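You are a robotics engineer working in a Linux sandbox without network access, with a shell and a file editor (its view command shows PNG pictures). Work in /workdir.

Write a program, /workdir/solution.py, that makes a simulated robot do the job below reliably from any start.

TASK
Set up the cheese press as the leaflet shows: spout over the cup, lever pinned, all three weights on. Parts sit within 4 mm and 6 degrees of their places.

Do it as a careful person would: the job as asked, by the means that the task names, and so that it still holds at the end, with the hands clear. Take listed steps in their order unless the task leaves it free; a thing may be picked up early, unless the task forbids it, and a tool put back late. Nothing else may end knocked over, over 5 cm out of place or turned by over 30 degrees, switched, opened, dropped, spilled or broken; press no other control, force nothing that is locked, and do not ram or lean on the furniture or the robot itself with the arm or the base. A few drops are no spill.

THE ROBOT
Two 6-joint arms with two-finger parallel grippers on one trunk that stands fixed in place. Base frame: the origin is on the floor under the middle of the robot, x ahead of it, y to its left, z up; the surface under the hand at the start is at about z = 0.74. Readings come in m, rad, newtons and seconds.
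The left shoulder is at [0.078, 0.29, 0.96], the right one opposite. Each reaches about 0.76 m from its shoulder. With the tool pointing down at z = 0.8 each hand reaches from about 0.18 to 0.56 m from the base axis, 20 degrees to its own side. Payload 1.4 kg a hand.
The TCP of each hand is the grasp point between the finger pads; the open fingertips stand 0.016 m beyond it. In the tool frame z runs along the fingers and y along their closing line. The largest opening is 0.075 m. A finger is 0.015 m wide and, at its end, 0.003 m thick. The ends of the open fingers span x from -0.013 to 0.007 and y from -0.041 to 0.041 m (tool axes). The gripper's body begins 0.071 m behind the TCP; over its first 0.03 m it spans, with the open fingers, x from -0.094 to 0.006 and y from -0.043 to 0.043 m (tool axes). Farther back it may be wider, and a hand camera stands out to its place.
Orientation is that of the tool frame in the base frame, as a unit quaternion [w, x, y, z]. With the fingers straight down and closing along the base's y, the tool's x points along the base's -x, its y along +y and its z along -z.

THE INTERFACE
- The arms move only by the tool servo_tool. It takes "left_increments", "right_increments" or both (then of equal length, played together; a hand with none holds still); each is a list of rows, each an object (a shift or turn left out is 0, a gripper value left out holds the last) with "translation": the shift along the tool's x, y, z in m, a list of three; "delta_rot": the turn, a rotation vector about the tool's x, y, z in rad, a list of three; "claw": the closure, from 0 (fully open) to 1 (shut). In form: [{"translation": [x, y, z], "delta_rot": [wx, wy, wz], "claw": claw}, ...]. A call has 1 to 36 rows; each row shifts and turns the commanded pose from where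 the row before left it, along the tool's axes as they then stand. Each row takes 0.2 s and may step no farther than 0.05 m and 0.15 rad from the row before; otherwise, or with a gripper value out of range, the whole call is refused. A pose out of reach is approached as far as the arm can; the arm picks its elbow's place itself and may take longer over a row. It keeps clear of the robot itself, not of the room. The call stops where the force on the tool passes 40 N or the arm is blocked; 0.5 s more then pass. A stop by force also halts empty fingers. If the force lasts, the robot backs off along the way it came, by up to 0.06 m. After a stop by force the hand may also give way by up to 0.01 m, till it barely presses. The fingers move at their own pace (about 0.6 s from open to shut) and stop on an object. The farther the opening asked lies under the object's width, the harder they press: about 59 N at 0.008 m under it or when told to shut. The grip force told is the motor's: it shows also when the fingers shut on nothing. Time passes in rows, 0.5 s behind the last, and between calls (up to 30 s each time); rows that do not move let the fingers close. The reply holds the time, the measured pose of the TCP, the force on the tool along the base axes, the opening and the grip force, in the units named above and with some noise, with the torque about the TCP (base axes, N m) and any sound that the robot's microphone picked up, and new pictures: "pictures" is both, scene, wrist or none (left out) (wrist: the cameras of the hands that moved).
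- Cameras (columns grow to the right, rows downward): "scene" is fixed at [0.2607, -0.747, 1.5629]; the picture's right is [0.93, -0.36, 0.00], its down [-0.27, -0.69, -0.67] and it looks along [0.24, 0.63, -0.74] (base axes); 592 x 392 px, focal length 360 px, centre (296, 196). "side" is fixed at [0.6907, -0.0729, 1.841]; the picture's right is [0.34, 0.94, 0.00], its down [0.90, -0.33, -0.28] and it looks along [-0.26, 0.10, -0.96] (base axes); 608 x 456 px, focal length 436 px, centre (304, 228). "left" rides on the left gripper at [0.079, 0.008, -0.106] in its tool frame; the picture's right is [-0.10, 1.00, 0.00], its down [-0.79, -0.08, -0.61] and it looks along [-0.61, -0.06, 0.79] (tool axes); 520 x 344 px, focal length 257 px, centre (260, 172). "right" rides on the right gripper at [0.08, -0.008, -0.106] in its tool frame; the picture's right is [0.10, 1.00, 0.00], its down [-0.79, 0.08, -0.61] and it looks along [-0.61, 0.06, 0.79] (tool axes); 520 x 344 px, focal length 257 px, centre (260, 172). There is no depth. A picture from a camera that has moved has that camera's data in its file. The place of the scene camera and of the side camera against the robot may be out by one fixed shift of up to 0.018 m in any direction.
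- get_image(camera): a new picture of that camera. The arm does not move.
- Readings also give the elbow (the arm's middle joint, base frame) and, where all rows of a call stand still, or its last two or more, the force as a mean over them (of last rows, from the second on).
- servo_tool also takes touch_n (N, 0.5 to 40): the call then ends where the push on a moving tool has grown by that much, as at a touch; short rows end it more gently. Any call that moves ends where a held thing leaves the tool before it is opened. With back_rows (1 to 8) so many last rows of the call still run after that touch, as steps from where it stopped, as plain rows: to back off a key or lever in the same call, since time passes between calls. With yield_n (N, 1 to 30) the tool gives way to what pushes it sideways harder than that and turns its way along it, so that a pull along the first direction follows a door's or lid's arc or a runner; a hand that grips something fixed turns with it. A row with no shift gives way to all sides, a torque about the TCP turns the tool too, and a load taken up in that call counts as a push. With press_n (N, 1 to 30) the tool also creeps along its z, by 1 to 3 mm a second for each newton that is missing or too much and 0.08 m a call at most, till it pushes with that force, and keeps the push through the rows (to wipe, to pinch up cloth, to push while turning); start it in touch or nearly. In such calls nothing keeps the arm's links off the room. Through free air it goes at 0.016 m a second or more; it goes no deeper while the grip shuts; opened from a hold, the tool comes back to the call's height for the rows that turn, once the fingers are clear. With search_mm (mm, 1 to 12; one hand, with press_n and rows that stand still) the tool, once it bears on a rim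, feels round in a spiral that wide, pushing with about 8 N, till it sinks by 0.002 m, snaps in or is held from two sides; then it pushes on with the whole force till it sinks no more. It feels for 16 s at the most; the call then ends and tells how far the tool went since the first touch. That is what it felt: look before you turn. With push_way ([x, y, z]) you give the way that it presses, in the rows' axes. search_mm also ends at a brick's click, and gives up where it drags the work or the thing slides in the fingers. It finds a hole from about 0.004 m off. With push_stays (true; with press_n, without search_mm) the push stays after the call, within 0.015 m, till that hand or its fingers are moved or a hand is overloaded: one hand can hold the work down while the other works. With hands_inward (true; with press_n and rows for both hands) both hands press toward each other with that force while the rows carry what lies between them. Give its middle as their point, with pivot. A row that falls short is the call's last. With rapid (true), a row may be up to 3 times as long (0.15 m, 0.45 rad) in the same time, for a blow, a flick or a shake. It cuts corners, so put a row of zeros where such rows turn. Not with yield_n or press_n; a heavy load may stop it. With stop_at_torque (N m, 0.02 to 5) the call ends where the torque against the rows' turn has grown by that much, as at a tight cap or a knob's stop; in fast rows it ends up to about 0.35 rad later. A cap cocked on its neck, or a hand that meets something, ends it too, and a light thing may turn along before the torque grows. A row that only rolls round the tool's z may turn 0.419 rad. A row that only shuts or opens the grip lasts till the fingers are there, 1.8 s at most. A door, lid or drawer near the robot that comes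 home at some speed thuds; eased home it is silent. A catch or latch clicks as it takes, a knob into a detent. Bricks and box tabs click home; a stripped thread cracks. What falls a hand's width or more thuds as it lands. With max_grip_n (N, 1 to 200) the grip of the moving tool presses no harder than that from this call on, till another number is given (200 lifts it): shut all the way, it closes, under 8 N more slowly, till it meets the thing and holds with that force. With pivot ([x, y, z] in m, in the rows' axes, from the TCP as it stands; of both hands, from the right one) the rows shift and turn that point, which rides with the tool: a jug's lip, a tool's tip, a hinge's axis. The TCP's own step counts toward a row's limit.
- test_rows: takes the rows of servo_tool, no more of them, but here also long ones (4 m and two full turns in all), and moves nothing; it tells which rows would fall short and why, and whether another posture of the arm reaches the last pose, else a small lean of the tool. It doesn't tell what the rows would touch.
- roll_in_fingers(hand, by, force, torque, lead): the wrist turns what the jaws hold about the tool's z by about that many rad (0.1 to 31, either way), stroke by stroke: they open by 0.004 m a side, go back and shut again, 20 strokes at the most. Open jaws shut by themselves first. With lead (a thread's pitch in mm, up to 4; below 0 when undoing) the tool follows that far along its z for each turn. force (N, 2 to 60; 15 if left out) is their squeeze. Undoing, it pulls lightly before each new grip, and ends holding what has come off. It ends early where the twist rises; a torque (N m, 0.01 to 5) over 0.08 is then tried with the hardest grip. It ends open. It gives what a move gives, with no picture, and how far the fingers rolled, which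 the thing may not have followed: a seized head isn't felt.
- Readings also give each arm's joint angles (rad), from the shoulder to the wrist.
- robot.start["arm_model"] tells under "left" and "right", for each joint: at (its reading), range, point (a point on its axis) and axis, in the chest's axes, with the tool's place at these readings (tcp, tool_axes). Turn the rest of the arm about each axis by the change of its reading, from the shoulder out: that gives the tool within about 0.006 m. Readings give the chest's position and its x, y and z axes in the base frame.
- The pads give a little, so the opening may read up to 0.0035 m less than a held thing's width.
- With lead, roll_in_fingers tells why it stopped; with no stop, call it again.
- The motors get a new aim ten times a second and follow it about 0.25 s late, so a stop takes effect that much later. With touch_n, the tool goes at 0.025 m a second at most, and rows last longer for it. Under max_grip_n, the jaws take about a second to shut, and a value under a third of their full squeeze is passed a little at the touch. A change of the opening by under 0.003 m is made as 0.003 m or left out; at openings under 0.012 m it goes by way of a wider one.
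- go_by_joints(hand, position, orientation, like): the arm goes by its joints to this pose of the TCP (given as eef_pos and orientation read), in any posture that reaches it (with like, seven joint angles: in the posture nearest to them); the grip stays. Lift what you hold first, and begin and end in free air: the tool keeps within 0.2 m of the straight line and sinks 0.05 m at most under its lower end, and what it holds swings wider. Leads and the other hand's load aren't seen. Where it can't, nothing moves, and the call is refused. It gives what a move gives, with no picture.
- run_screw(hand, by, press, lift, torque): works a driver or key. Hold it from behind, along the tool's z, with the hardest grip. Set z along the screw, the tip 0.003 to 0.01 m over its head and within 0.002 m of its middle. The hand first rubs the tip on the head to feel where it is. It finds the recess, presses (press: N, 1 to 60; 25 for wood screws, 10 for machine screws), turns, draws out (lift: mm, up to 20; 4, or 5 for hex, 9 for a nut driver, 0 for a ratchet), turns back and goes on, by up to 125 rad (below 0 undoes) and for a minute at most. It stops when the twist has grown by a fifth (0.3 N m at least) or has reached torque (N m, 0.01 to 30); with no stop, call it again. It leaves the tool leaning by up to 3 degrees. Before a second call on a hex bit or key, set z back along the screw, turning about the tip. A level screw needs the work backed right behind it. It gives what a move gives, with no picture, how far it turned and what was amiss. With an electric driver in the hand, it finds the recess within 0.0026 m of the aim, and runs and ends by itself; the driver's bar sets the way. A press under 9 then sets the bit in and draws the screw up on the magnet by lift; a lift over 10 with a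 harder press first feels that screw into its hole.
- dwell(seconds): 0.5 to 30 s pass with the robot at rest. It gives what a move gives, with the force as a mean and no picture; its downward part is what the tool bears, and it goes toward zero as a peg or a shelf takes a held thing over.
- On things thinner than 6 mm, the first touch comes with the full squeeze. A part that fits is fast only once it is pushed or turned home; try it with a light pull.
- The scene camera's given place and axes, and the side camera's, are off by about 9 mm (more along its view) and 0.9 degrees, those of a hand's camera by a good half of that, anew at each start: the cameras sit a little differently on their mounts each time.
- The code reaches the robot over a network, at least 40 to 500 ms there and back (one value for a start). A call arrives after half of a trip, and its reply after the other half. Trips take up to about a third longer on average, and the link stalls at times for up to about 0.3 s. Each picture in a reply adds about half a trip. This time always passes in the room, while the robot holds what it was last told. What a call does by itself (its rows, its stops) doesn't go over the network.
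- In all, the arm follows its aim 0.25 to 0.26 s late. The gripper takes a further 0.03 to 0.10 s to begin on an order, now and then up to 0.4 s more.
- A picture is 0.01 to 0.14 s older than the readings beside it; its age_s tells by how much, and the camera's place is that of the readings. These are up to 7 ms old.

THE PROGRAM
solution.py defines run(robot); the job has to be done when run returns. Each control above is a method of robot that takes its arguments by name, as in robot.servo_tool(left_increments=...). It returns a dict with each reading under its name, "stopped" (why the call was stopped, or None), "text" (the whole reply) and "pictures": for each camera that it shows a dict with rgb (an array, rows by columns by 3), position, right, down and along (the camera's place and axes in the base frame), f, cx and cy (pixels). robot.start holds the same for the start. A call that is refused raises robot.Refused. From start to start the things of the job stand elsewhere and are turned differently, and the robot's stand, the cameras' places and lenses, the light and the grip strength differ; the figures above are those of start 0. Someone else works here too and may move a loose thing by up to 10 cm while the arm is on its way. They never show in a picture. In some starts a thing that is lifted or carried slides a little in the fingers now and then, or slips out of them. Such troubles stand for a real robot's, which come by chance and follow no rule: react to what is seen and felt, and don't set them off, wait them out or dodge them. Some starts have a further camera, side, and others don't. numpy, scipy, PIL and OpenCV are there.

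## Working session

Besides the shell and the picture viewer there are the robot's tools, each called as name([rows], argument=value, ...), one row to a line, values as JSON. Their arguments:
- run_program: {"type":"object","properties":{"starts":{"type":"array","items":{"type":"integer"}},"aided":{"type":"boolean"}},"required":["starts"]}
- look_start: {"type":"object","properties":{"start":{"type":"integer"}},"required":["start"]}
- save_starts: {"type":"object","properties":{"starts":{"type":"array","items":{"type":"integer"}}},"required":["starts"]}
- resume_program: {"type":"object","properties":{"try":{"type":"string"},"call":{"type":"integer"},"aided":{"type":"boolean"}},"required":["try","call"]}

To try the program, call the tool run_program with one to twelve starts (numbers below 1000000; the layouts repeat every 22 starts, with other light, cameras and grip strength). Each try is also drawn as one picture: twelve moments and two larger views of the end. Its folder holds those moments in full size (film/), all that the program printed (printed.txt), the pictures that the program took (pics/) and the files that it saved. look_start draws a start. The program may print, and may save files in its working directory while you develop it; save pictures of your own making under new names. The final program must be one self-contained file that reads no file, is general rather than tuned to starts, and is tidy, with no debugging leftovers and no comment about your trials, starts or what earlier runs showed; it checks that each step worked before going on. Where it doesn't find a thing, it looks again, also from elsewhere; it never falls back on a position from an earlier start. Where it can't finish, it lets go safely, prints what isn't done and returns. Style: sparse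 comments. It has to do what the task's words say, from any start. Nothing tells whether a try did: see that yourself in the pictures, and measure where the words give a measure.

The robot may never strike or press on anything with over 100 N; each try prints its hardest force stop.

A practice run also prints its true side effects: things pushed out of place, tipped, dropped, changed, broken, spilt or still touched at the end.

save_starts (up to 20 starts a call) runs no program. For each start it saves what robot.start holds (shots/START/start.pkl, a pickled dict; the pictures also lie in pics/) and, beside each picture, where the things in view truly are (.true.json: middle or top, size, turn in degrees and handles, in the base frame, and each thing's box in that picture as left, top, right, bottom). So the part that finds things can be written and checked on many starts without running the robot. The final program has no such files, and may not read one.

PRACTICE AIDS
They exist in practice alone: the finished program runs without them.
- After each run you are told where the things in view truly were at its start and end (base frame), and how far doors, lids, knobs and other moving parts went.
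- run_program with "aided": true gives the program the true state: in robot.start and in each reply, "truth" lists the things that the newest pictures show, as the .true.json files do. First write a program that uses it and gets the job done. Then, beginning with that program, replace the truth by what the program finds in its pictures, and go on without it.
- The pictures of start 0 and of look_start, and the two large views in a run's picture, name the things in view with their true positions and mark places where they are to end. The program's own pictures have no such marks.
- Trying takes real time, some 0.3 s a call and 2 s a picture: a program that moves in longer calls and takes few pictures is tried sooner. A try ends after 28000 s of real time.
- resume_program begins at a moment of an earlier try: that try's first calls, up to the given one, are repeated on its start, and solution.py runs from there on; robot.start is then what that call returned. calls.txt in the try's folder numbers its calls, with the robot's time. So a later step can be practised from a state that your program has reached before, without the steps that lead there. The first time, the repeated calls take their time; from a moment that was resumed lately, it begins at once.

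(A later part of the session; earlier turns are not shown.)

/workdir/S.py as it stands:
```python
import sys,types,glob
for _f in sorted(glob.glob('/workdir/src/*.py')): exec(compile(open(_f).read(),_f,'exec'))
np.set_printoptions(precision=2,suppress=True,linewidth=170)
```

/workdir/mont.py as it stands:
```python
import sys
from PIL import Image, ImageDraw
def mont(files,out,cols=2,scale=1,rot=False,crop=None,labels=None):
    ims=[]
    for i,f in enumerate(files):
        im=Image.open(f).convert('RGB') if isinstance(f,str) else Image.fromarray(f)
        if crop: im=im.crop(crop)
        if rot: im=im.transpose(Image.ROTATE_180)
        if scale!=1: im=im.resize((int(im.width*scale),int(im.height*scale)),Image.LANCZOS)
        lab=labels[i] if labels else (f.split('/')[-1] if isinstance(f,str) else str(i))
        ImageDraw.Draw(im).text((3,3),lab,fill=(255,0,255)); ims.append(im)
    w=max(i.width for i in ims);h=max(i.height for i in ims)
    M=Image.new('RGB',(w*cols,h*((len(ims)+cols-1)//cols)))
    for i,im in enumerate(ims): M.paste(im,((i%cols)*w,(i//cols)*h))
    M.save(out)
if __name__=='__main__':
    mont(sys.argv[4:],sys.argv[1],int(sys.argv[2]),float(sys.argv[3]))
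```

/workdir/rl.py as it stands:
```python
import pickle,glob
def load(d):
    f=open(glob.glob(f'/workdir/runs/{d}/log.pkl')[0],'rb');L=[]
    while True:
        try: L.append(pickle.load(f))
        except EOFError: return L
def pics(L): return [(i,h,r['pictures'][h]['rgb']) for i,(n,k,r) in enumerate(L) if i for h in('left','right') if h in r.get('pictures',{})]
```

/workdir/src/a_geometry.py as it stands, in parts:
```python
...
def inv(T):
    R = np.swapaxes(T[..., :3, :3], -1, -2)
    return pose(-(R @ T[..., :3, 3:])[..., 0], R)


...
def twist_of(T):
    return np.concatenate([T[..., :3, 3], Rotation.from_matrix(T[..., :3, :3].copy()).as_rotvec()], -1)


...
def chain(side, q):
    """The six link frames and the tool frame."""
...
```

```bash
cd /workdir && python - <<'EOF'
import pickle,numpy as np
np.set_printoptions(precision=1,suppress=True,linewidth=200)
for s in (0,4):
    O=pickle.load(open(f'runs/007_start{s}/fric.pkl','rb'))
    print('real time per call',[(n,round(np.mean([o[3] for o in O if o[4]==n]),2)) for n in sorted({o[4] for o in O})])
    if s==0:
      for o in O[:109]:
        print(o[0],(o[2][0]-O[0][1][0])*1e3,(o[2][1]-O[0][1][1])*1e3, round((o[1][0][0]-O[0][1][0][0])*1e3))
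    for tag in('runup','runfast','dither','still'):
        for a in (0,1):
            E=np.array([o[2][a]-o[1][a] for o in O if o[0]==tag])*1e3
            print(s,tag,a,E.mean(0),E.std(0))
EOF
```

```text
real time per call [(1, np.float64(1.22)), (4, np.float64(2.16)), (5, np.float64(2.13)), (8, np.float64(3.48)), (13, np.float64(4.59)), (24, np.float64(7.36))]
go [ 3.6 -1.8  3.6  0.8  3.6  5.1] [ 0.2 -2.4  2.6  7.2  4.  -0.4] 0
step1 [ 2.7 -2.2  2.5  1.3  5.1  5.4] [ 0.5 -2.5  2.8  6.5  4.3  0.3] 1
step1 [ 2.7 -2.2  2.5  1.3  5.1  5.4] [ 1.2 -3.3  3.1  6.3  4.7 -0.4] 2
step1 [ 3.3 -2.2  2.5  1.3  5.   4.9] [ 2.3 -2.3  2.7  6.3  4.6  0.1] 3
step1 [ 4.  -2.5  3.  -1.5  5.4  5.1] [ 2.2 -2.2  2.6  6.2  4.6  0. ] 4
step1 [ 3.5 -2.3  3.1 -1.2  5.3  5. ] [ 3.9  1.9 -2.6  5.9  6.4  0.4] 5
step1 [ 3.7  2.8 -3.3  4.1  9.   4.7] [ 4.6  1.7 -2.   4.7  6.2  0. ] 6
step1 [ 8.4  3.3 -3.3  3.7  9.5  6.8] [ 4.4  1.8 -1.9  4.6  6.2 -0. ] 7
step1 [ 8.3  3.5 -3.2  4.1  9.1  6.9] [ 5.2  1.8 -0.2  2.5  6.2  0.2] 8
step1 [ 8.3  3.5 -3.2  4.1  9.1  6.9] [ 4.9  4.9 -5.5 10.3  4.4  0.9] 9
step1 [ 8.3  3.5 -3.2  4.1  9.1  6.9] [ 5.2  4.9 -5.5 10.3  5.8  1. ] 10
step1 [ 8.3  3.5 -3.2  4.1  9.1  6.9] [ 9.6  4.9 -5.6 10.2  8.4  3.1] 11
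step1 [10.   3.3 -3.2  4.2  9.2  7.4] [ 8.1  5.1 -6.7  9.8  6.5  2.9] 12
step1 [12.9  5.6 -3.   6.1 12.5  7.4] [11.1  5.4 -6.3 10.1 13.9 10.2] 13
step1 [15.9  6.2 -3.3  6.  11.9  9.1] [12.8  5.3 -5.8  9.7 13.6 10.2] 14
step1 [15.7  6.1 -3.4  6.  12.   9.1] [12.8  5.3 -5.8  9.7 13.6 10.2] 15
step1 [15.9  6.1 -3.3  6.  11.9  9.1] [11.1  6.8 -6.   9.6 12.  11.8] 16
step1 [18.9  5.3 -3.   6.1 14.2 12.6] [13.   7.6 -6.5  9.6 13.9 12.1] 17
step1 [18.6  8.5 -3.4  8.7 17.9 16.3] [13.6  8.8 -6.9  9.4 13.9 12.3] 18
step1 [22.1  8.5 -3.5  8.6 18.4 19.4] [15.1  7.5 -1.5  6.7 12.7 11.9] 19
step1 [22.2  8.7 -3.4  8.9 18.5 19.4] [15.   7.7 -1.3  6.6 13.4 12.2] 20
step1 [ 23.   15.5 -10.7  14.4  18.   18.9] [16.2  8.4 -2.2  6.4 13.9 13.7] 21
step1 [ 22.8  15.4 -10.8  14.5  18.   19.5] [17.8 11.7 -4.   9.9 16.8 19.4] 22
step1 [ 24.3  15.7 -10.7  14.3  18.3  19.3] [18.6 10.1 -1.9  8.  18.3 20.9] 23
step1 [ 24.2  15.5 -10.9  14.4  18.3  19.3] [18.6 10.7 -3.1  8.6 18.3 20.9] 24
step1 [ 27.   17.6 -11.6  15.3  21.2  24.6] [20.6 16.8 -6.3  8.5 18.  20.9] 25
step1 [ 27.2  20.3 -13.3  15.9  21.3  26.1] [21.2 16.5 -5.7  8.3 18.2 21. ] 26
step1 [ 27.9  20.3 -13.3  16.3  21.4  27.6] [23.5 16.1 -5.7  7.7 20.6 21.2] 27
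step1 [ 29.   20.1 -13.4  16.   21.6  28. ] [25.6 19.  -8.6 11.8 25.5 28. ] 28
step1 [ 31.4  18.9 -11.8  15.6  23.1  30. ] [25.4 17.6 -8.7 13.4 25.7 29.2] 29
step1 [ 31.2  19.8 -11.9  15.9  23.3  29.9] [ 25.9  22.4 -12.9  13.9  27.1  29.3] 30
step1 [ 31.1  22.7 -15.5  21.5  23.   29.8] [ 28.   20.6 -11.3  13.6  27.4  29.1] 31
step1 [ 31.1  22.5 -15.5  21.6  23.1  29.8] [ 28.3  20.9 -10.8  11.8  27.6  29.2] 32
step1 [ 31.1  22.5 -15.5  21.6  23.1  29.8] [ 29.2  24.  -14.3  18.2  27.2  30.8] 33
step1 [ 34.3  22.5 -15.2  21.7  23.3  31.5] [ 30.6  23.9 -13.9  16.6  29.1  31.1] 34
step1 [ 34.6  27.3 -20.4  26.6  33.2  35. ] [ 30.7  23.9 -13.7  17.   29.1  31.2] 35
step1 [ 38.7  28.9 -23.   28.5  35.1  36.9] [ 31.   23.  -13.   16.4  29.   31.2] 36
step1 [ 38.7  28.9 -23.   28.5  35.1  36.9] [ 30.6  23.7 -12.8  14.9  29.   31.2] 35
step1 [ 38.4  29.  -22.6  27.   35.1  36.8] [ 30.6  23.8 -12.8  14.8  29.   31.2] 34
step1 [ 38.4  29.1 -22.5  27.   35.1  36.8] [ 30.5  24.1 -13.9  16.4  29.1  31.1] 33
step1 [ 38.4  29.1 -22.5  27.   35.1  36.8] [ 29.8  24.1 -13.9  16.5  28.6  31. ] 32
step1 [ 34.8  29.8 -24.   28.9  34.7  35. ] [ 30.3  24.1 -13.9  16.5  29.1  31.1] 31
step1 [ 35.8  29.7 -24.   28.9  35.   35.3] [ 28.4  25.7 -15.7  16.8  27.4  31.3] 30
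step1 [ 32.8  27.1 -17.7  19.6  32.7  35.2] [ 30.9  25.4 -14.3  14.6  29.   31.2] 29
step1 [ 33.2  27.2 -17.6  19.6  32.7  34.7] [ 27.6  26.2 -15.6  14.9  27.7  30.9] 28
step1 [ 33.2  27.2 -17.6  19.6  32.7  34.7] [ 27.7  26.1 -15.5  15.   27.7  30.9] 27
step1 [ 30.7  27.3 -17.6  19.6  32.1  33.1] [ 26.1  26.2 -20.3  20.2  27.3  30.6] 26
step1 [ 30.7  27.2 -17.7  19.6  32.1  33.1] [ 25.6  25.1 -19.3  19.1  27.4  29.8] 25
step1 [ 30.5  25.8 -15.1  15.5  28.8  27.9] [ 23.9  26.  -20.3  20.3  20.   24.2] 24
step1 [ 29.8  25.4 -15.2  15.8  28.4  27.7] [ 24.3  26.1 -19.7  18.9  22.2  26. ] 23
step1 [ 28.8  25.6 -15.2  15.7  28.5  26. ] [ 24.3  22.5 -11.4   9.2  21.8  24.2] 22
step1 [ 26.9  25.7 -15.1  15.7  28.3  26.1] [ 21.7  23.3 -10.7   9.7  20.1  23.6] 21
step1 [ 26.9  25.6 -15.2  15.7  28.3  26.1] [ 20.5  23.3 -10.8   9.7  20.5  22.4] 20
step1 [ 25.9  25.6 -15.2  15.7  27.9  25.2] [ 20.6  23.3 -10.8   9.7  20.5  22.4] 19
step1 [ 25.8  25.7 -15.8  18.8  28.1  25.1] [ 19.   23.2 -10.7   9.8  18.6  22.1] 18
step1 [ 22.3  19.3 -11.4  10.8  23.3  25.1] [ 19.4  23.2 -10.7   9.8  20.1  22.2] 17
step1 [ 21.8  19.3 -11.3  10.8  23.4  24.9] [ 17.3  23.7 -12.1  10.3  18.2  21.1] 16
step1 [ 20.9  19.1 -11.5  10.9  23.   24.7] [ 14.8  23.9 -13.   13.6  16.6  21.1] 15
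step1 [ 17.1  19.2 -11.6  10.6  18.2  16.3] [ 14.8  23.8 -13.   13.7  16.6  21.1] 14
step1 [ 17.1  19.2 -11.6  10.6  18.2  16.3] [ 15.4  23.4 -16.2  16.8  16.5  21.3] 13
step1 [ 17.   18.5 -10.9  10.7  18.2  16.3] [ 15.1  22.5 -15.5  15.3  13.2  13.6] 12
step1 [ 17.   18.5 -10.9  10.7  18.2  16.3] [ 13.1  22.9 -15.9  16.5  11.7  13.7] 11
step1 [ 17.   18.4 -10.8  10.8  18.2  16.3] [ 13.6  23.5 -16.2  16.4  11.5  11.8] 10
step1 [ 14.8  17.  -10.6  10.6  17.8  14.3] [ 10.1  22.8 -16.4  16.3  11.4  11.5] 9
step1 [ 13.6  17.4 -10.4  10.8  17.6  12.6] [10.1 12.4 -5.6  7.6  9.6 11.2] 8
step1 [10.8  4.7  5.3 -1.1 10.7 13.6] [ 9.9 12.  -5.6  6.7  9.7 11.8] 7
step1 [10.1  5.2  5.7 -1.3 11.3 11.9] [ 7.4 12.  -6.7  7.8  8.1 10.8] 6
step1 [ 8.2  5.6  3.6  0.4 11.1 12. ] [ 7.4 12.  -6.7  7.8  8.1 10.8] 5
step1 [ 6.6  5.4  3.5  0.5 10.9 10.8] [ 6.4 11.8 -7.1  6.4  8.3  9.8] 4
step1 [3.6 5.5 2.5 1.2 7.3 4. ] [ 4.9 10.7 -6.5  6.7  6.4  8.2] 3
step1 [3.5 5.5 2.5 1.2 7.3 3.9] [ 5.1 10.9 -6.5  6.6  6.5  9.6] 2
step1 [3.5 5.5 2.5 1.2 7.3 3.9] [ 2.  10.7 -6.3  6.8  0.5  1.5] 1
step1 [3.5 5.4 2.4 1.2 7.3 3.9] [ 0.6 10.5 -6.2  7.  -0.9  1.1] 0
step3 [3.8 5.5 2.7 0.5 7.3 4.1] [ 1.5  9.3 -1.9  4.7 -0.4  1.1] 3
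step3 [ 6.9  6.2 -4.4  7.5  8.3  5.1] [ 2.7  7.3  2.9  2.4 -0.6  0.9] 6
step3 [ 7.9  5.9 -3.3  6.   7.2  5.5] [ 6.4  7.3 -1.8  9.5  8.6  6.7] 9
step3 [ 9.7  5.4 -3.1  5.9  8.9  7.3] [ 8.4  8.3 -2.  10.   9.   7.5] 12
step3 [ 12.3  10.2 -11.8  15.3  10.5   6.6] [10.1  7.3  0.3  6.7  9.7  7.6] 15
step3 [ 17.2  13.7 -15.6  19.5  16.1  16.5] [ 15.4  12.3 -10.2  17.   17.9  17.2] 18
step3 [ 20.8  13.9 -15.5  19.3  17.8  19.6] [ 16.1  12.  -10.7  14.8  16.6  16.8] 21
step3 [ 21.9  15.1 -15.8  17.8  18.1  19.9] [ 18.9  15.7 -13.8  18.8  17.8  21.1] 24
step3 [ 24.3  25.5 -27.2  28.7  24.8  26.2] [ 19.8  14.3 -12.7  18.3  18.8  21. ] 27
step3 [ 29.1  25.7 -27.1  28.9  26.7  28.2] [ 25.9  15.5 -13.3  18.2  27.1  29.3] 30
step3 [ 31.8  29.4 -27.1  30.   27.8  27.8] [ 27.6  20.7 -16.3  21.4  30.4  30.6] 33
step3 [ 31.5  29.3 -27.2  30.   26.5  27.7] [ 32.4  26.2 -19.8  23.6  32.5  33.7] 36
step3 [ 36.5  36.6 -35.9  34.6  32.5  39. ] [ 34.4  29.5 -23.4  28.4  32.4  34.3] 39
step3 [ 39.7  39.7 -39.4  38.5  33.5  38.5] [ 38.2  29.4 -23.1  27.7  34.1  38.1] 42
step3 [ 40.1  39.6 -39.4  38.6  33.4  38.7] [ 41.   36.6 -34.4  41.2  43.3  38.1] 45
step3 [ 45.   48.8 -52.   52.9  42.   45.7] [ 44.6  37.8 -34.8  39.7  44.2  41.2] 48
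step3 [ 47.9  48.4 -53.8  54.4  43.8  49.3] [ 46.2  40.2 -35.1  42.2  44.9  43.3] 51
step3 [ 50.2  48.7 -53.6  54.2  44.   52. ] [ 51.7  45.1 -42.2  46.1  52.8  53.8] 54
step3 [ 48.6  48.7 -53.6  54.2  44.3  51.4] [ 49.3  47.3 -47.9  49.4  51.6  52.4] 51
step3 [ 48.1  48.6 -53.7  54.2  44.4  51.2] [ 47.8  45.8 -46.1  48.2  46.4  47.9] 48
step3 [ 45.7  48.4 -50.4  47.9  45.9  49.2] [ 44.8  45.5 -43.6  46.7  44.5  47.2] 45
step3 [ 46.7  48.7 -50.3  47.8  45.9  49.5] [ 45.2  42.6 -33.5  38.   45.8  46.7] 42
step3 [ 42.8  46.5 -45.   41.9  42.8  47.7] [ 43.3  43.2 -34.   38.1  44.6  46.7] 39
step3 [ 39.9  43.9 -38.6  37.6  38.7  40.4] [ 38.9  42.  -33.7  38.1  38.   36.6] 36
step3 [ 38.2  43.3 -39.1  39.2  39.2  37. ] [ 37.1  42.1 -34.1  39.4  37.7  36.2] 33
step3 [ 34.6  36.2 -32.1  30.2  33.4  37. ] [ 32.1  33.3 -19.5  22.1  34.5  36.1] 30
step3 [ 31.8  34.8 -31.8  30.4  33.2  36.8] [ 30.1  33.2 -20.4  22.   32.5  34.3] 27
step3 [ 27.6  32.5 -29.5  29.9  28.3  27.6] [ 26.6  33.6 -20.5  23.8  26.1  26.4] 24
step3 [ 26.   31.2 -29.4  29.9  29.4  27.9] [20.8 22.6 -7.2  9.9 22.3 24.3] 21
step3 [ 20.2  20.8 -17.   19.8  19.7  19.1] [20.7 22.9 -7.6 11.1 22.3 24.2] 18
step3 [ 18.5  20.8 -17.   19.8  19.5  17.9] [17.  23.  -8.8 13.6 16.4 17. ] 15
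step3 [ 16.9  20.8 -17.   19.9  19.4  16. ] [18.2 19.2 -8.9 13.3 16.3 14.7] 12
step3 [ 12.2  17.  -13.8  12.7  14.1  15.7] [13.2 14.6 -7.5  9.6 15.6 12.6] 9
step3 [ 10.5  17.1 -13.9  12.6  14.6  14.4] [10.2 14.2 -6.9  9.5 15.3 10.4] 6
step3 [  6.7  15.6 -13.4  10.8   9.3   5.5] [ 7.4 12.  -6.2  6.5  2.8  9.7] 3
step3 [-1.9  3.8  0.7  0.5  1.8  3.3] [ 3.2 -0.1 12.4 -8.8  2.6  5.2] 0
0 runup 0 [-3.  -6.   6.8 -3.7 -5.  -4.1] [1.6 4.4 6.2 4.6 2.3 2.2]
0 runup 1 [ -4.9 -10.1  16.5 -15.3  -6.2  -2.5] [1.6 2.4 3.3 2.6 2.4 1.7]
0 runfast 0 [ -4.5 -11.7   9.5  -3.6  -2.8  -5.3] [1.3 3.1 5.1 4.4 2.4 3.1]
0 runfast 1 [ -4.   -9.5  16.5 -17.   -4.1  -3.4] [1.3 2.6 6.4 5.5 1.6 2.2]
0 dither 0 [-2.6 -0.5  2.4 -0.4 -0.6 -1.3] [2.  2.1 3.6 2.9 2.1 1.8]
0 dither 1 [-3.1  1.2  2.7 -5.2 -1.9 -1.8] [1.7 1.9 3.9 2.8 2.1 2.5]
0 still 0 [-4.6 -3.3  5.1 -2.9 -1.9 -6. ] [0.  0.  0.1 0.  0.  0. ]
0 still 1 [-3.7  4.7 -4.7 -1.3  0.1 -4.2] [0.  0.2 0.5 0.2 0.  0. ]
real time per call [(1, np.float64(1.36)), (4, np.float64(2.27)), (5, np.float64(2.63)), (8, np.float64(3.43)), (13, np.float64(4.78)), (24, np.float64(7.7))]
4 runup 0 [-3.2 -7.8  8.8 -7.1 -3.5 -4.5] [1.8 2.6 2.9 2.7 2.6 2.3]
4 runup 1 [ -2.4 -10.2  12.2 -10.1  -2.8  -5.6] [2.1 3.5 5.1 4.4 2.8 1.2]
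4 runfast 0 [ -5.3 -11.4  11.1  -6.8  -3.5  -6.8] [2.  5.  4.5 3.  2.  2.9]
4 runfast 1 [-3.7 -9.   9.1 -9.6 -4.  -4.8] [1.9 2.2 4.  4.6 3.3 2.1]
4 dither 0 [-3.9 -0.3  2.   0.8 -2.1 -2.3] [1.3 2.  3.4 3.4 2.5 1.3]
4 dither 1 [-2.9 -1.   6.  -6.1 -1.1 -1.2] [1.2 2.5 5.2 4.5 1.8 1.8]
4 still 0 [-4.7  1.7  5.  -3.3 -6.  -2.4] [0.  0.5 0.3 0.  0.  0. ]
4 still 1 [ -3.7  -2.4  16.2 -17.1  -1.8  -1.2] [0.1 0.1 0.3 0.7 0.  0.1]
```

```bash
cd /workdir && ls -la --time-style=full-iso runs/007_start0 runs/007_start4 | cut -c24-; head -20 runs/007_start0/calls.txt | cut -c1-250; python - <<'EOF'
from S import *
from rl import *
np.set_printoptions(precision=1,suppress=True,linewidth=200)
for s in (0,4):
    O=pickle.load(open(f'runs/007_start{s}/fric.pkl','rb'))
    def err(o,a,ref=None):
        A=chain(2*a-1,o[1][a] if ref is None else ref)[6];B=chain(2*a-1,o[2][a])[6]
        return np.r_[B[:3,3]-A[:3,3],twist_of(B@inv(A))[3:]]*1e3
    for tag in('step1','step3','runup','runfast','dither','still'):
        for a in (0,1):
            E=np.array([err(o,a) for o in O if o[0]==tag])
            print(s,tag,a,E.mean(0),E.std(0))
    if s==0:
        for o in O[:73]: print(err(o,0,O[0][1][0]),err(o,0))
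L=load('007_start0');print(L[5][2]['text'])
EOF
```

```text
nt    4096 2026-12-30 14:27:36.359912088 +0000 .
nt    4096 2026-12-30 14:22:30.727900917 +0000 ..
nt    3338 1970-01-01 00:00:00.000000000 +0000 calls.txt
nt    4096 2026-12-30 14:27:36.335912087 +0000 film
nt 1798642 1970-01-01 00:00:00.000000000 +0000 film.png
nt   54401 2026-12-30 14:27:22.779911591 +0000 fric.pkl
nt 3320724 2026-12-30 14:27:22.777549161 +0000 log.pkl
nt    4096 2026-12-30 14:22:31.112117386 +0000 pics
nt       0 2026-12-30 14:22:31.088474947 +0000 printed.txt
nt   38944 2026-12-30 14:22:30.737896438 +0000 solution.py



nt    4096 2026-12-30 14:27:55.043912771 +0000 .
nt    4096 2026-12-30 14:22:30.727900917 +0000 ..
nt    3343 1970-01-01 00:00:00.000000000 +0000 calls.txt
nt    4096 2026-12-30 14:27:54.967912768 +0000 film
nt 1742068 1970-01-01 00:00:00.000000000 +0000 film.png
nt   54401 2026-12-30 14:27:40.235912229 +0000 fric.pkl
nt 3281977 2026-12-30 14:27:40.233643431 +0000 log.pkl
nt    4096 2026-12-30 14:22:27.357631910 +0000 pics
nt       0 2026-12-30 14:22:27.328670091 +0000 printed.txt
nt   38944 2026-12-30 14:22:26.958742143 +0000 solution.py
1 5.4 s servo_tool
2 6.2 s servo_tool
3 7.0 s servo_tool
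4 7.8 s servo_tool
5 8.6 s servo_tool
6 9.4 s servo_tool
7 10.1 s servo_tool
8 10.9 s servo_tool
9 11.7 s servo_tool
10 12.5 s servo_tool
11 13.2 s servo_tool
12 14.0 s servo_tool
13 14.8 s servo_tool
14 15.5 s servo_tool
15 16.3 s servo_tool
16 17.1 s servo_tool
17 17.9 s servo_tool
18 18.6 s servo_tool
19 19.4 s servo_tool
20 20.2 s servo_tool
0 step1 0 [-0.3 -0.9 -1.3  0.7  0.5 -0.4] [0.6 0.8 1.4 3.  5.8 3.6]
0 step1 1 [-0.4 -0.5 -1.3  0.3 -0.4  0.3] [0.9 1.1 2.2 2.6 7.2 2.8]
0 step3 0 [-0.1 -0.3 -0.5 -1.2  2.3  0.2] [0.6 0.6 1.4 3.2 6.2 3.5]
0 step3 1 [-0.7 -0.3 -1.9  0.4  2.6 -0.3] [0.7 1.5 2.8 1.9 7.3 3. ]
0 runup 0 [-0.8  0.4  0.5 -2.2 -4.1 -2.7] [0.6 0.4 0.5 1.9 3.1 1.4]
0 runup 1 [-0.8 -1.7  1.   1.1 -9.3  1.6] [0.5 0.7 0.8 1.3 2.8 1.7]
0 runfast 0 [-1.8  1.2  1.7  0.8 -6.6 -1.4] [0.5 0.4 0.6 1.8 2.2 2.7]
0 runfast 1 [ -0.4  -1.6   0.9  -0.9 -10.5   1.3] [0.3 0.7 0.7 2.  1.9 1.8]
0 dither 0 [-0.5  0.9 -0.5 -0.3  1.2  1.1] [0.5 0.6 0.7 1.8 1.5 1.6]
0 dither 1 [ 0.6 -1.5 -0.9 -0.4 -1.6 -0.6] [0.5 1.  0.9 2.4 1.4 2. ]
0 still 0 [-0.7  1.7 -0.1  1.  -1.8 -1.5] [0.  0.  0.  0.  0.1 0. ]
0 still 1 [ 1.4 -2.2 -0.3 -3.5 -1.8 -1.3] [0.1 0.  0.1 0.  0.1 0. ]
[-0.9 -1.2 -0.5  0.7  3.6  2.5] [-0.9 -1.2 -0.5  0.7  3.6  2.5]
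[-0.9 -0.6 -0.1  2.1  2.7  4.2] [-1.  -0.3  0.1  1.8  1.5  3.9]
[-0.9 -0.6 -0.1  2.1  2.7  4.2] [-1.  -0.1  0.2  1.4  0.3  3.6]
[-0.9 -0.9 -0.1  2.1  2.7  3.1] [-1.  -0.1  0.3  1.2 -0.9  2.2]
[-0.3 -0.9  0.   2.9  0.2  2.8] [-0.5  0.1  0.6  1.7 -4.6  1.6]
[-0.4 -0.8 -0.1  2.8  0.8  3.1] [-0.6  0.5  0.6  1.3 -5.3  1.6]
[-0.2 -0.2 -0.3  5.6  5.3  4.2] [-0.5  1.4  0.5  3.7 -2.   2.3]
[ 0.2 -2.  -0.5  5.1  5.6  1.6] [-0.1 -0.1  0.4  2.9 -3.  -0.6]
[ 0.1 -2.1 -0.6  4.6  6.2  1.5] [-0.3  0.1  0.4  2.1 -3.5 -0.9]
[ 0.1 -2.1 -0.6  4.6  6.2  1.5] [-0.3  0.3  0.6  1.7 -4.7 -1.2]
[ 0.1 -2.1 -0.6  4.6  6.2  1.5] [-0.3  0.6  0.7  1.4 -5.9 -1.5]
[ 0.1 -2.1 -0.6  4.6  6.2  1.5] [-0.4  0.9  0.8  1.1 -7.1 -1.8]
[ 0.1 -2.7 -0.6  4.5  6.2  0.4] [-0.4  0.5  1.   0.7 -8.3 -3.3]
[-0.1 -3.4 -1.6  6.7 11.  -1.3] [-0.7  0.1  0.1  2.5 -4.8 -5.3]
[ 0.2 -4.7 -1.8  5.5 11.3 -2.8] [-0.4 -1.   0.1  0.9 -5.6 -7.1]
[ 0.1 -4.6 -1.7  5.6 11.2 -2.7] [-0.5 -0.6  0.3  0.6 -7.  -7.3]
[ 0.1 -4.7 -1.7  5.5 11.2 -2.8] [-0.5 -0.4  0.4  0.2 -8.2 -7.7]
[ 0.1 -5.7 -1.5  6.3 11.3 -1.7] [-0.6 -1.1  0.8  0.6 -9.2 -6.9]
[-0.4 -5.2 -2.8  7.2 17.4  3.3] [-1.1 -0.4 -0.3  1.2 -4.4 -2.2]
[-0.2 -6.6 -2.7  6.5 17.5  2.7] [-1.  -1.5 -0.2  0.1 -5.5 -3. ]
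[-0.3 -6.6 -2.9  6.5 18.1  2.7] [-1.1 -1.3 -0.2 -0.2 -6.1 -3.3]
[ 0.3 -6.9 -3.5  5.4 23.1  1.3] [-0.6 -1.3 -0.7 -1.6 -2.3 -5.1]
[ 0.3 -6.8 -3.4  5.2 23.   2.1] [-0.6 -1.  -0.5 -2.2 -3.6 -4.6]
[ 0.4 -7.4 -3.6  5.5 23.2  0.4] [-0.6 -1.3 -0.5 -2.3 -4.6 -6.5]
[ 0.4 -7.3 -3.4  5.6 22.9  0.5] [-0.6 -0.9 -0.2 -2.6 -6.1 -6.7]
[ 0.5 -8.2 -4.1  5.7 25.9  3.7] [-0.5 -1.5 -0.7 -2.8 -4.2 -3.8]
[ 0.8 -8.2 -4.6  5.1 27.6  4.9] [-0.2 -1.3 -1.1 -3.8 -3.7 -2.9]
[ 0.8 -8.6 -4.6  4.5 28.2  5.7] [-0.3 -1.4 -1.  -4.8 -4.4 -2.4]
[ 0.9 -9.  -4.5  4.6 27.7  4.9] [-0.3 -1.5 -0.8 -5.  -6.1 -3.4]
[ 0.7 -9.8 -4.6  5.2 28.   5. ] [-0.5 -2.1 -0.7 -4.8 -6.9 -3.7]
[ 0.7 -9.7 -4.9  5.3 29.1  5.2] [-0.6 -1.7 -0.9 -5.2 -7.1 -3.8]
[ 0.2 -9.7 -5.1  4.3 33.8  5.1] [-1.1 -1.5 -1.  -6.5 -3.5 -4.1]
[ 0.1 -9.7 -5.1  4.3 33.8  5.1] [-1.1 -1.2 -0.8 -6.9 -4.7 -4.4]
[ 0.1 -9.7 -5.1  4.3 33.8  5.1] [-1.2 -0.9 -0.7 -7.3 -5.9 -4.7]
[  0.2 -11.   -5.2   3.9  34.3   3.5] [-1.1 -2.  -0.6 -8.1 -6.6 -6.6]
[ 0.1 -9.7 -5.7 10.9 40.2 10.2] [-1.3 -0.3 -1.  -1.4 -1.8 -0.3]
[  0.4 -11.   -5.7  11.8  41.6   8.6] [-1.  -1.4 -0.9 -1.  -1.7 -2.2]
[  0.4 -11.   -5.7  11.8  41.6   8.6] [-1.  -1.7 -1.  -0.6 -0.5 -1.9]
[  0.7 -10.9  -5.7  12.   40.6   8.8] [-0.7 -1.8 -1.2  0.  -0.2 -1.4]
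[  0.7 -10.9  -5.8  12.   40.8   8.8] [-0.6 -2.1 -1.4  0.4  1.1 -1.1]
[  0.7 -10.9  -5.8  12.   40.8   8.8] [-0.6 -2.3 -1.5  0.8  2.3 -0.8]
[ 0.4 -9.5 -5.7 12.1 41.6 10.6] [-0.8 -1.2 -1.5  1.3  4.3  1.2]
[ 0.4 -9.8 -5.7 12.3 41.7  9.9] [-0.8 -1.8 -1.7  1.9  5.6  0.9]
[ 1.1 -8.9 -6.1 11.  35.9 12.1] [-0.  -1.2 -2.2  1.   0.9  3.3]
[ 1.2 -9.  -6.2 11.1 36.  11.2] [ 0.  -1.6 -2.4  1.5  2.2  2.7]
[ 1.2 -9.  -6.2 11.1 36.  11.2] [ 0.1 -1.8 -2.6  1.9  3.4  3. ]
[ 1.1 -8.1 -6.2 11.2 35.9 12.1] [-0.  -1.1 -2.7  2.4  4.5  4.2]
[ 1.1 -8.1 -6.1 11.2 35.7 12.1] [ 0.  -1.4 -2.8  2.8  5.5  4.5]
[ 1.5 -8.3 -6.2 10.7 32.1  6.1] [ 0.6 -1.9 -3.   2.5  3.1 -1.2]
[ 1.5 -8.  -6.  10.4 31.7  6.6] [ 0.5 -1.9 -2.9  2.6  4.  -0.4]
[ 1.4 -7.6 -6.1 11.1 31.8  6. ] [ 0.5 -1.7 -3.1  3.7  5.2 -0.7]
[ 1.3 -6.9 -6.1 10.9 32.   7.9] [ 0.5 -1.3 -3.3  3.9  6.6  1.5]
[ 1.3 -6.9 -6.1 10.9 31.8  7.9] [ 0.5 -1.5 -3.4  4.3  7.6  1.8]
[ 1.3 -6.5 -6.1 10.9 31.7  8. ] [ 0.5 -1.4 -3.5  4.6  8.7  2.2]
[ 0.7 -6.5 -6.1 10.7 34.3  8. ] [-0.1 -1.7 -3.7  4.8 12.5  2.5]
[ 1.3 -5.8 -4.6  7.8 23.7  9.7] [ 0.6 -1.3 -2.3  2.2  3.1  4.5]
[ 1.3 -5.6 -4.6  7.9 23.8 10. ] [ 0.6 -1.4 -2.4  2.7  4.4  5.2]
[ 1.2 -5.3 -4.5  7.8 23.5 10.7] [ 0.6 -1.3 -2.4  2.9  5.3  6.1]
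[ 1.3 -4.2 -4.4  6.8 21.8  4.9] [ 0.7 -0.5 -2.5  2.2  4.8  0.6]
[ 1.3 -4.2 -4.4  6.8 21.8  4.9] [ 0.7 -0.8 -2.6  2.6  6.   0.9]
[ 1.1 -4.2 -4.4  6.8 22.   5. ] [ 0.6 -1.  -2.8  2.9  7.5  1.3]
[ 1.1 -4.2 -4.4  6.8 22.   5. ] [ 0.6 -1.3 -2.9  3.2  8.7  1.6]
[ 1.  -4.2 -4.4  6.8 22.1  5. ] [ 0.6 -1.6 -3.   3.6 10.   1.9]
[ 0.9 -3.4 -3.9  7.5 20.5  5.2] [ 0.5 -1.  -2.7  4.6  9.5  2.4]
[ 0.7 -2.9 -4.1  7.7 21.2  4.8] [ 0.4 -0.8 -3.   5.2 11.5  2.3]
[-0.2 -3.1 -3.4  2.5 11.5  5.8] [-0.5 -1.3 -2.5  0.3  3.   3.7]
[-0.3 -2.7 -3.7  3.7 12.1  5.2] [-0.6 -1.1 -2.9  1.8  4.8  3.4]
[-0.4 -2.  -3.3  3.5 12.   7.1] [-0.6 -0.6 -2.6  1.9  5.9  5.6]
[-0.5 -1.3 -3.2  3.7 11.8  7.6] [-0.6 -0.3 -2.7  2.5  6.9  6.3]
[-0.5 -0.5 -2.9  3.3 10.5  2.9] [-0.6  0.3 -2.5  2.4  6.8  2. ]
[-0.5 -0.4 -2.9  3.4 10.5  3. ] [-0.5  0.1 -2.7  2.8  8.   2.4]
[-0.5 -0.4 -2.9  3.4 10.5  3. ] [-0.5 -0.1 -2.8  3.1  9.2  2.7]
[-0.5 -0.4 -2.9  3.4 10.3  3. ] [-0.5 -0.4 -2.9  3.4 10.3  3. ]
4 step1 0 [-0.4 -1.  -1.   0.1 -0.3 -0.4] [0.7 0.8 1.2 2.7 6.3 3.2]
4 step1 1 [-0.6 -0.3 -0.7 -0.9  0.1  0.5] [0.8 1.1 2.2 2.  6.7 3.4]
4 step3 0 [-0.1 -0.3 -0.7  0.5  1.4  0.3] [0.4 0.7 1.6 2.1 7.8 3.2]
4 step3 1 [-1.  -0.4 -1.  -0.5  1.6 -0.4] [0.6 1.3 2.6 1.9 7.3 2.9]
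4 runup 0 [-0.6  0.8  0.7 -0.1 -6.9 -2.3] [0.4 0.6 0.4 2.2 2.3 2.3]
4 runup 1 [-1.  -1.   1.9 -3.3 -8.9  3.1] [0.6 0.7 0.7 2.1 2.8 0.9]
4 runfast 0 [-1.4  1.5  1.3  1.  -7.9 -2.3] [1.1 0.6 0.7 1.4 2.2 2. ]
4 runfast 1 [ -0.6  -1.5   2.5  -2.  -10.2   2.3] [0.6 0.6 0.9 2.1 1.8 2.2]
4 dither 0 [-0.8  1.2 -0.6 -1.4  2.1  1. ] [0.4 0.4 0.7 2.3 1.8 1.3]
4 dither 1 [ 0.1 -1.5 -1.  -0.4 -1.2 -1.4] [0.4 0.6 1.  1.7 1.8 1.9]
4 still 0 [-0.2  1.  -1.9 -5.   2.1  0.1] [0.1 0.  0.1 0.  0.2 0. ]
4 still 1 [ 0.4 -1.8 -2.6 -0.1 -3.6 -1.5] [0.1 0.1 0.  0.  0.3 0.1]
clock: 8.6
left_eef_pos: [0.4496, 0.3591, 1.0201]
left_orientation: [0.216, 0.084, 0.973, -0.017]
left_contact_force: [0.3, -0.6, 0.7]
left_ft_torque: [0.01, 0.0, 0.04]
left_width: 0.0749
left_finger_force: 0.2
left_joint angles: [-0.175, 0.257, 0.0, 1.389, 1.084, 1.429, -0.318]
left_elbow: [0.146, 0.3151, 1.2151]
right_eef_pos: [0.5985, -0.2996, 1.059]
right_orientation: [0.457, -0.077, 0.885, 0.039]
right_contact_force: [-2.3, -0.5, -0.9]
right_ft_torque: [0.01, 0.03, 0.02]
right_width: 0.0749
right_finger_force: 0.1
right_joint angles: [-0.042, 0.389, 0.0, 1.302, 0.51, 1.396, -0.127]
right_elbow: [0.1799, -0.305, 1.2039]
left joints allow a turn about the tool's z of: [1.745, -2.443]
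right joints allow a turn about the tool's z of: [2.094, -1.92]
chest position: [-0.0, -0.0003, 0.9599]
chest axes: [[1.0, 0.0, 0.0], [0.0, 1.0, 0.0], [0.0, 0.0, 1.0]]
```

```bash
cd /workdir
python t_track.py 006_start4 3 4 5 6 7 8
```

```text
3 left bas79 mol87 fol64 pos83 bar78 lev92 wei91 wei95 [ 0.05  0.16  0.22  0.08  0.41 -0.03]
4 left bas92 fol79 pos79 bar78 plu85 lev93 wei96 wei95 wei75 [ 0.26 -0.2   0.29  1.38  0.44 -1.16]
5 left bas87 fol83 pos65 bar90 plu86 lev82 wei94 wei96 wei94 [ 0.56 -0.18 -0.48  1.34  0.26 -1.1 ]
6 left bas89 pan76 mol72 pos76 pin83 [ 0.14  0.    0.33 -0.43  0.28  1.02]
7 left bas85 mol83 pos75 [ 0.25  0.91 -0.5  -1.81  1.    1.06]
8 left bas89 pos78 bar92 lev94 [-0.34 -0.76  0.26  1.68  0.02 -0.27]
9 left bas88 fol75 pos78 bar92 lev93 wei97 wei96 wei95 [ 0.81 -0.62  0.55  1.95  1.99  1.02]
10 left bas51 cup33 pan42 mol38 fol40 pos66 bar33 lev14 pin74 wei28 wei24 [-0.26 -0.27  0.11  0.59 -1.4   0.99]
11 left bas81 cup59 pan47 mol68 fol72 lev89 [-0.99 -1.57 -0.02  0.57 -1.94  0.17]
12 left bas80 cup69 pan66 mol71 pos69 pin65 [-0.89 -1.39 -0.15  1.28 -0.61 -0.61]
13 left bas91 mol87 pin67 [ 0.03 -1.13 -0.33  3.12  1.79  0.95]
14 left bas84 cup73 pan67 mol69 fol83 pos70 plu74 lev93 [ 0.1   0.79 -0.07 -1.99  0.81 -1.32]
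15 left bas86 mol76 pos71 pin72 [ 1.52 -0.2   0.46 -0.94  0.14 -0.3 ]
16 left bas73 pan53 mol56 pin75 [-0.16 -1.46 -0.45  1.83 -1.4   0.22]
17 left bas38 pos26 plu41 lev14 [ 0.15 -0.74  0.51 -3.43 -0.86 -1.17]
19 right bas82 cup57 pan55 mol71 pos65 lev90 pin65 [-0.01  0.02  0.03 -0.07 -0.05  0.07]
20 right bas84 cup56 pan55 mol70 fol69 pos65 pin69 [-0.05 -0.05  0.11 -0.2  -0.21  1.16]
21 right bas83 cup57 pan57 mol68 pos63 pin82 [-0.15 -0.2  -0.04  0.93 -0.36  1.15]
22 right bas83 pos64 bar88 lev89 wei87 [ 0.06 -0.43  0.33 -0.1   0.26  0.78]
23 right bas95 pos72 bar91 plu85 lev92 [ 0.28 -0.12  0.13 -0.26  0.58  0.68]
24 right bas81 mol74 pos69 pin55 [ 0.12  0.15  0.11 -0.43 -0.01 -0.27]
25 right bas84 cup59 pan51 mol71 pos66 lev80 pin72 [-0.07  0.21  0.04  0.08 -0.05 -1.46]
26 right bas70 cup50 pan53 mol74 fol75 pos70 bar85 plu80 lev87 pin69 wei89 wei89 [-0.18 -0.07 -0.02  1.18 -1.16 -1.59]
27 right bas84 fol73 bar85 plu71 lev87 wei90 wei83 wei86 [-0.16 -0.31  0.26 -1.37 -1.09  0.58]
28 right bas92 pos66 bar78 plu70 lev82 wei89 wei86 wei80 [-0.1  -0.35  0.21 -0.72 -1.31  0.09]
29 right bar85 plu68 lev92 [-0.07  0.19  0.   -1.79 -0.3  -0.22]
30 right bas83 fol79 pos69 bar70 plu72 lev90 wei85 wei83 [ 0.28 -0.07  0.15 -0.24  0.25  0.35]
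31 right bas91 pos62 plu69 lev91 [ 0.13 -0.2  -0.31  0.01 -0.42  0.14]
32 right bar79 plu77 lev93 wei81 wei88 [ 0.38 -0.27 -0.07 -0.29  1.03  0.07]
33 right bas90 pos70 [ 0.15  0.55 -0.24 -0.62  0.47  0.48]
006_start4 left dq [-0.86  0.09  1.01  6.91 -1.43  0.99] t [30.64  2.41  3.69] [ 0.42 -0.18] sag [ 0.85  1.84 12.05] mount [ 77.31   1.16 -90.12]
006_start4 right dq [-0.25  0.5   0.32 -0.87 -0.83  2.43] t [-2.23 -2.55  1.38] [-0.25 -0.63] sag [0.45 0.46 4.77] mount [  78.49   -8.52 -103.92]
time 2.739901304244995
```

View /workdir/v/a.png

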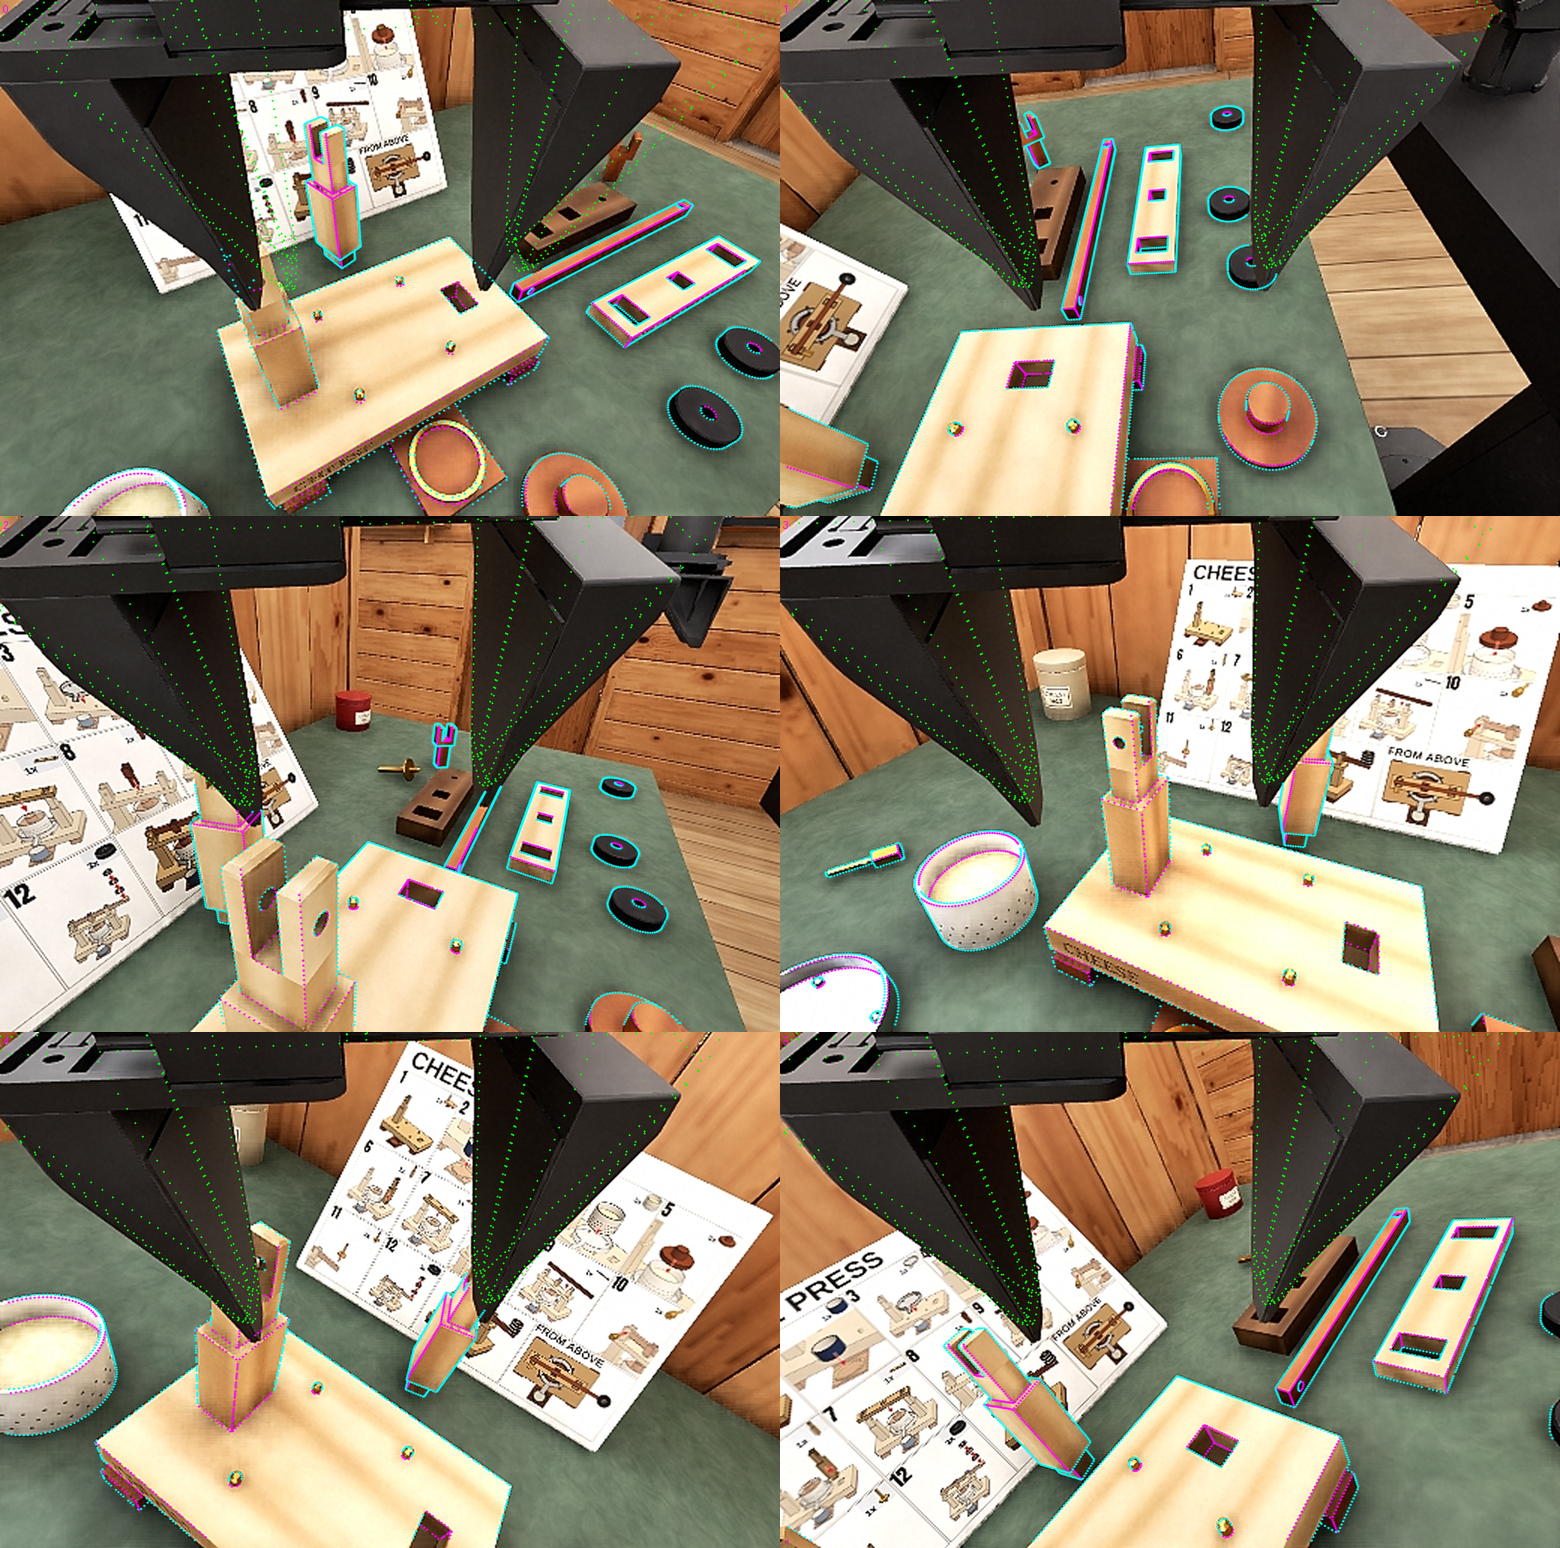

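```bash
cd /workdir && python - <<'EOF'
from dv import *
L=load('006_start0');P=pics(L)
ims=[]
for h in('left','right'):
    A=np.median(np.stack([p[2] for p in P if p[1]==h]),0)
    A=(255*(A/255)**0.55).astype(np.uint8)
    ims.append(cv2.resize(A[120:,20:500],None,fx=3.2,fy=3.2,interpolation=cv2.INTER_CUBIC))
mont(ims,'v/a.png',1,1)
EOF
ls runs/004_start0/film runs/006_start0/film | head -40
```

```text
runs/004_start0/film:
00_0s.png
01_11s.png
02_24s.png
03_44s.png
04_56s.png
05_69s.png
06_82s.png
07_93s.png
08_105s.png
09_130s.png
10_148s.png
11_163s.png

runs/006_start0/film:
00_0s.png
01_6s.png
02_18s.png
03_24s.png
04_38s.png
05_45s.png
06_59s.png
07_65s.png
08_77s.png
09_85s.png
10_100s.png
11_100s.png
```

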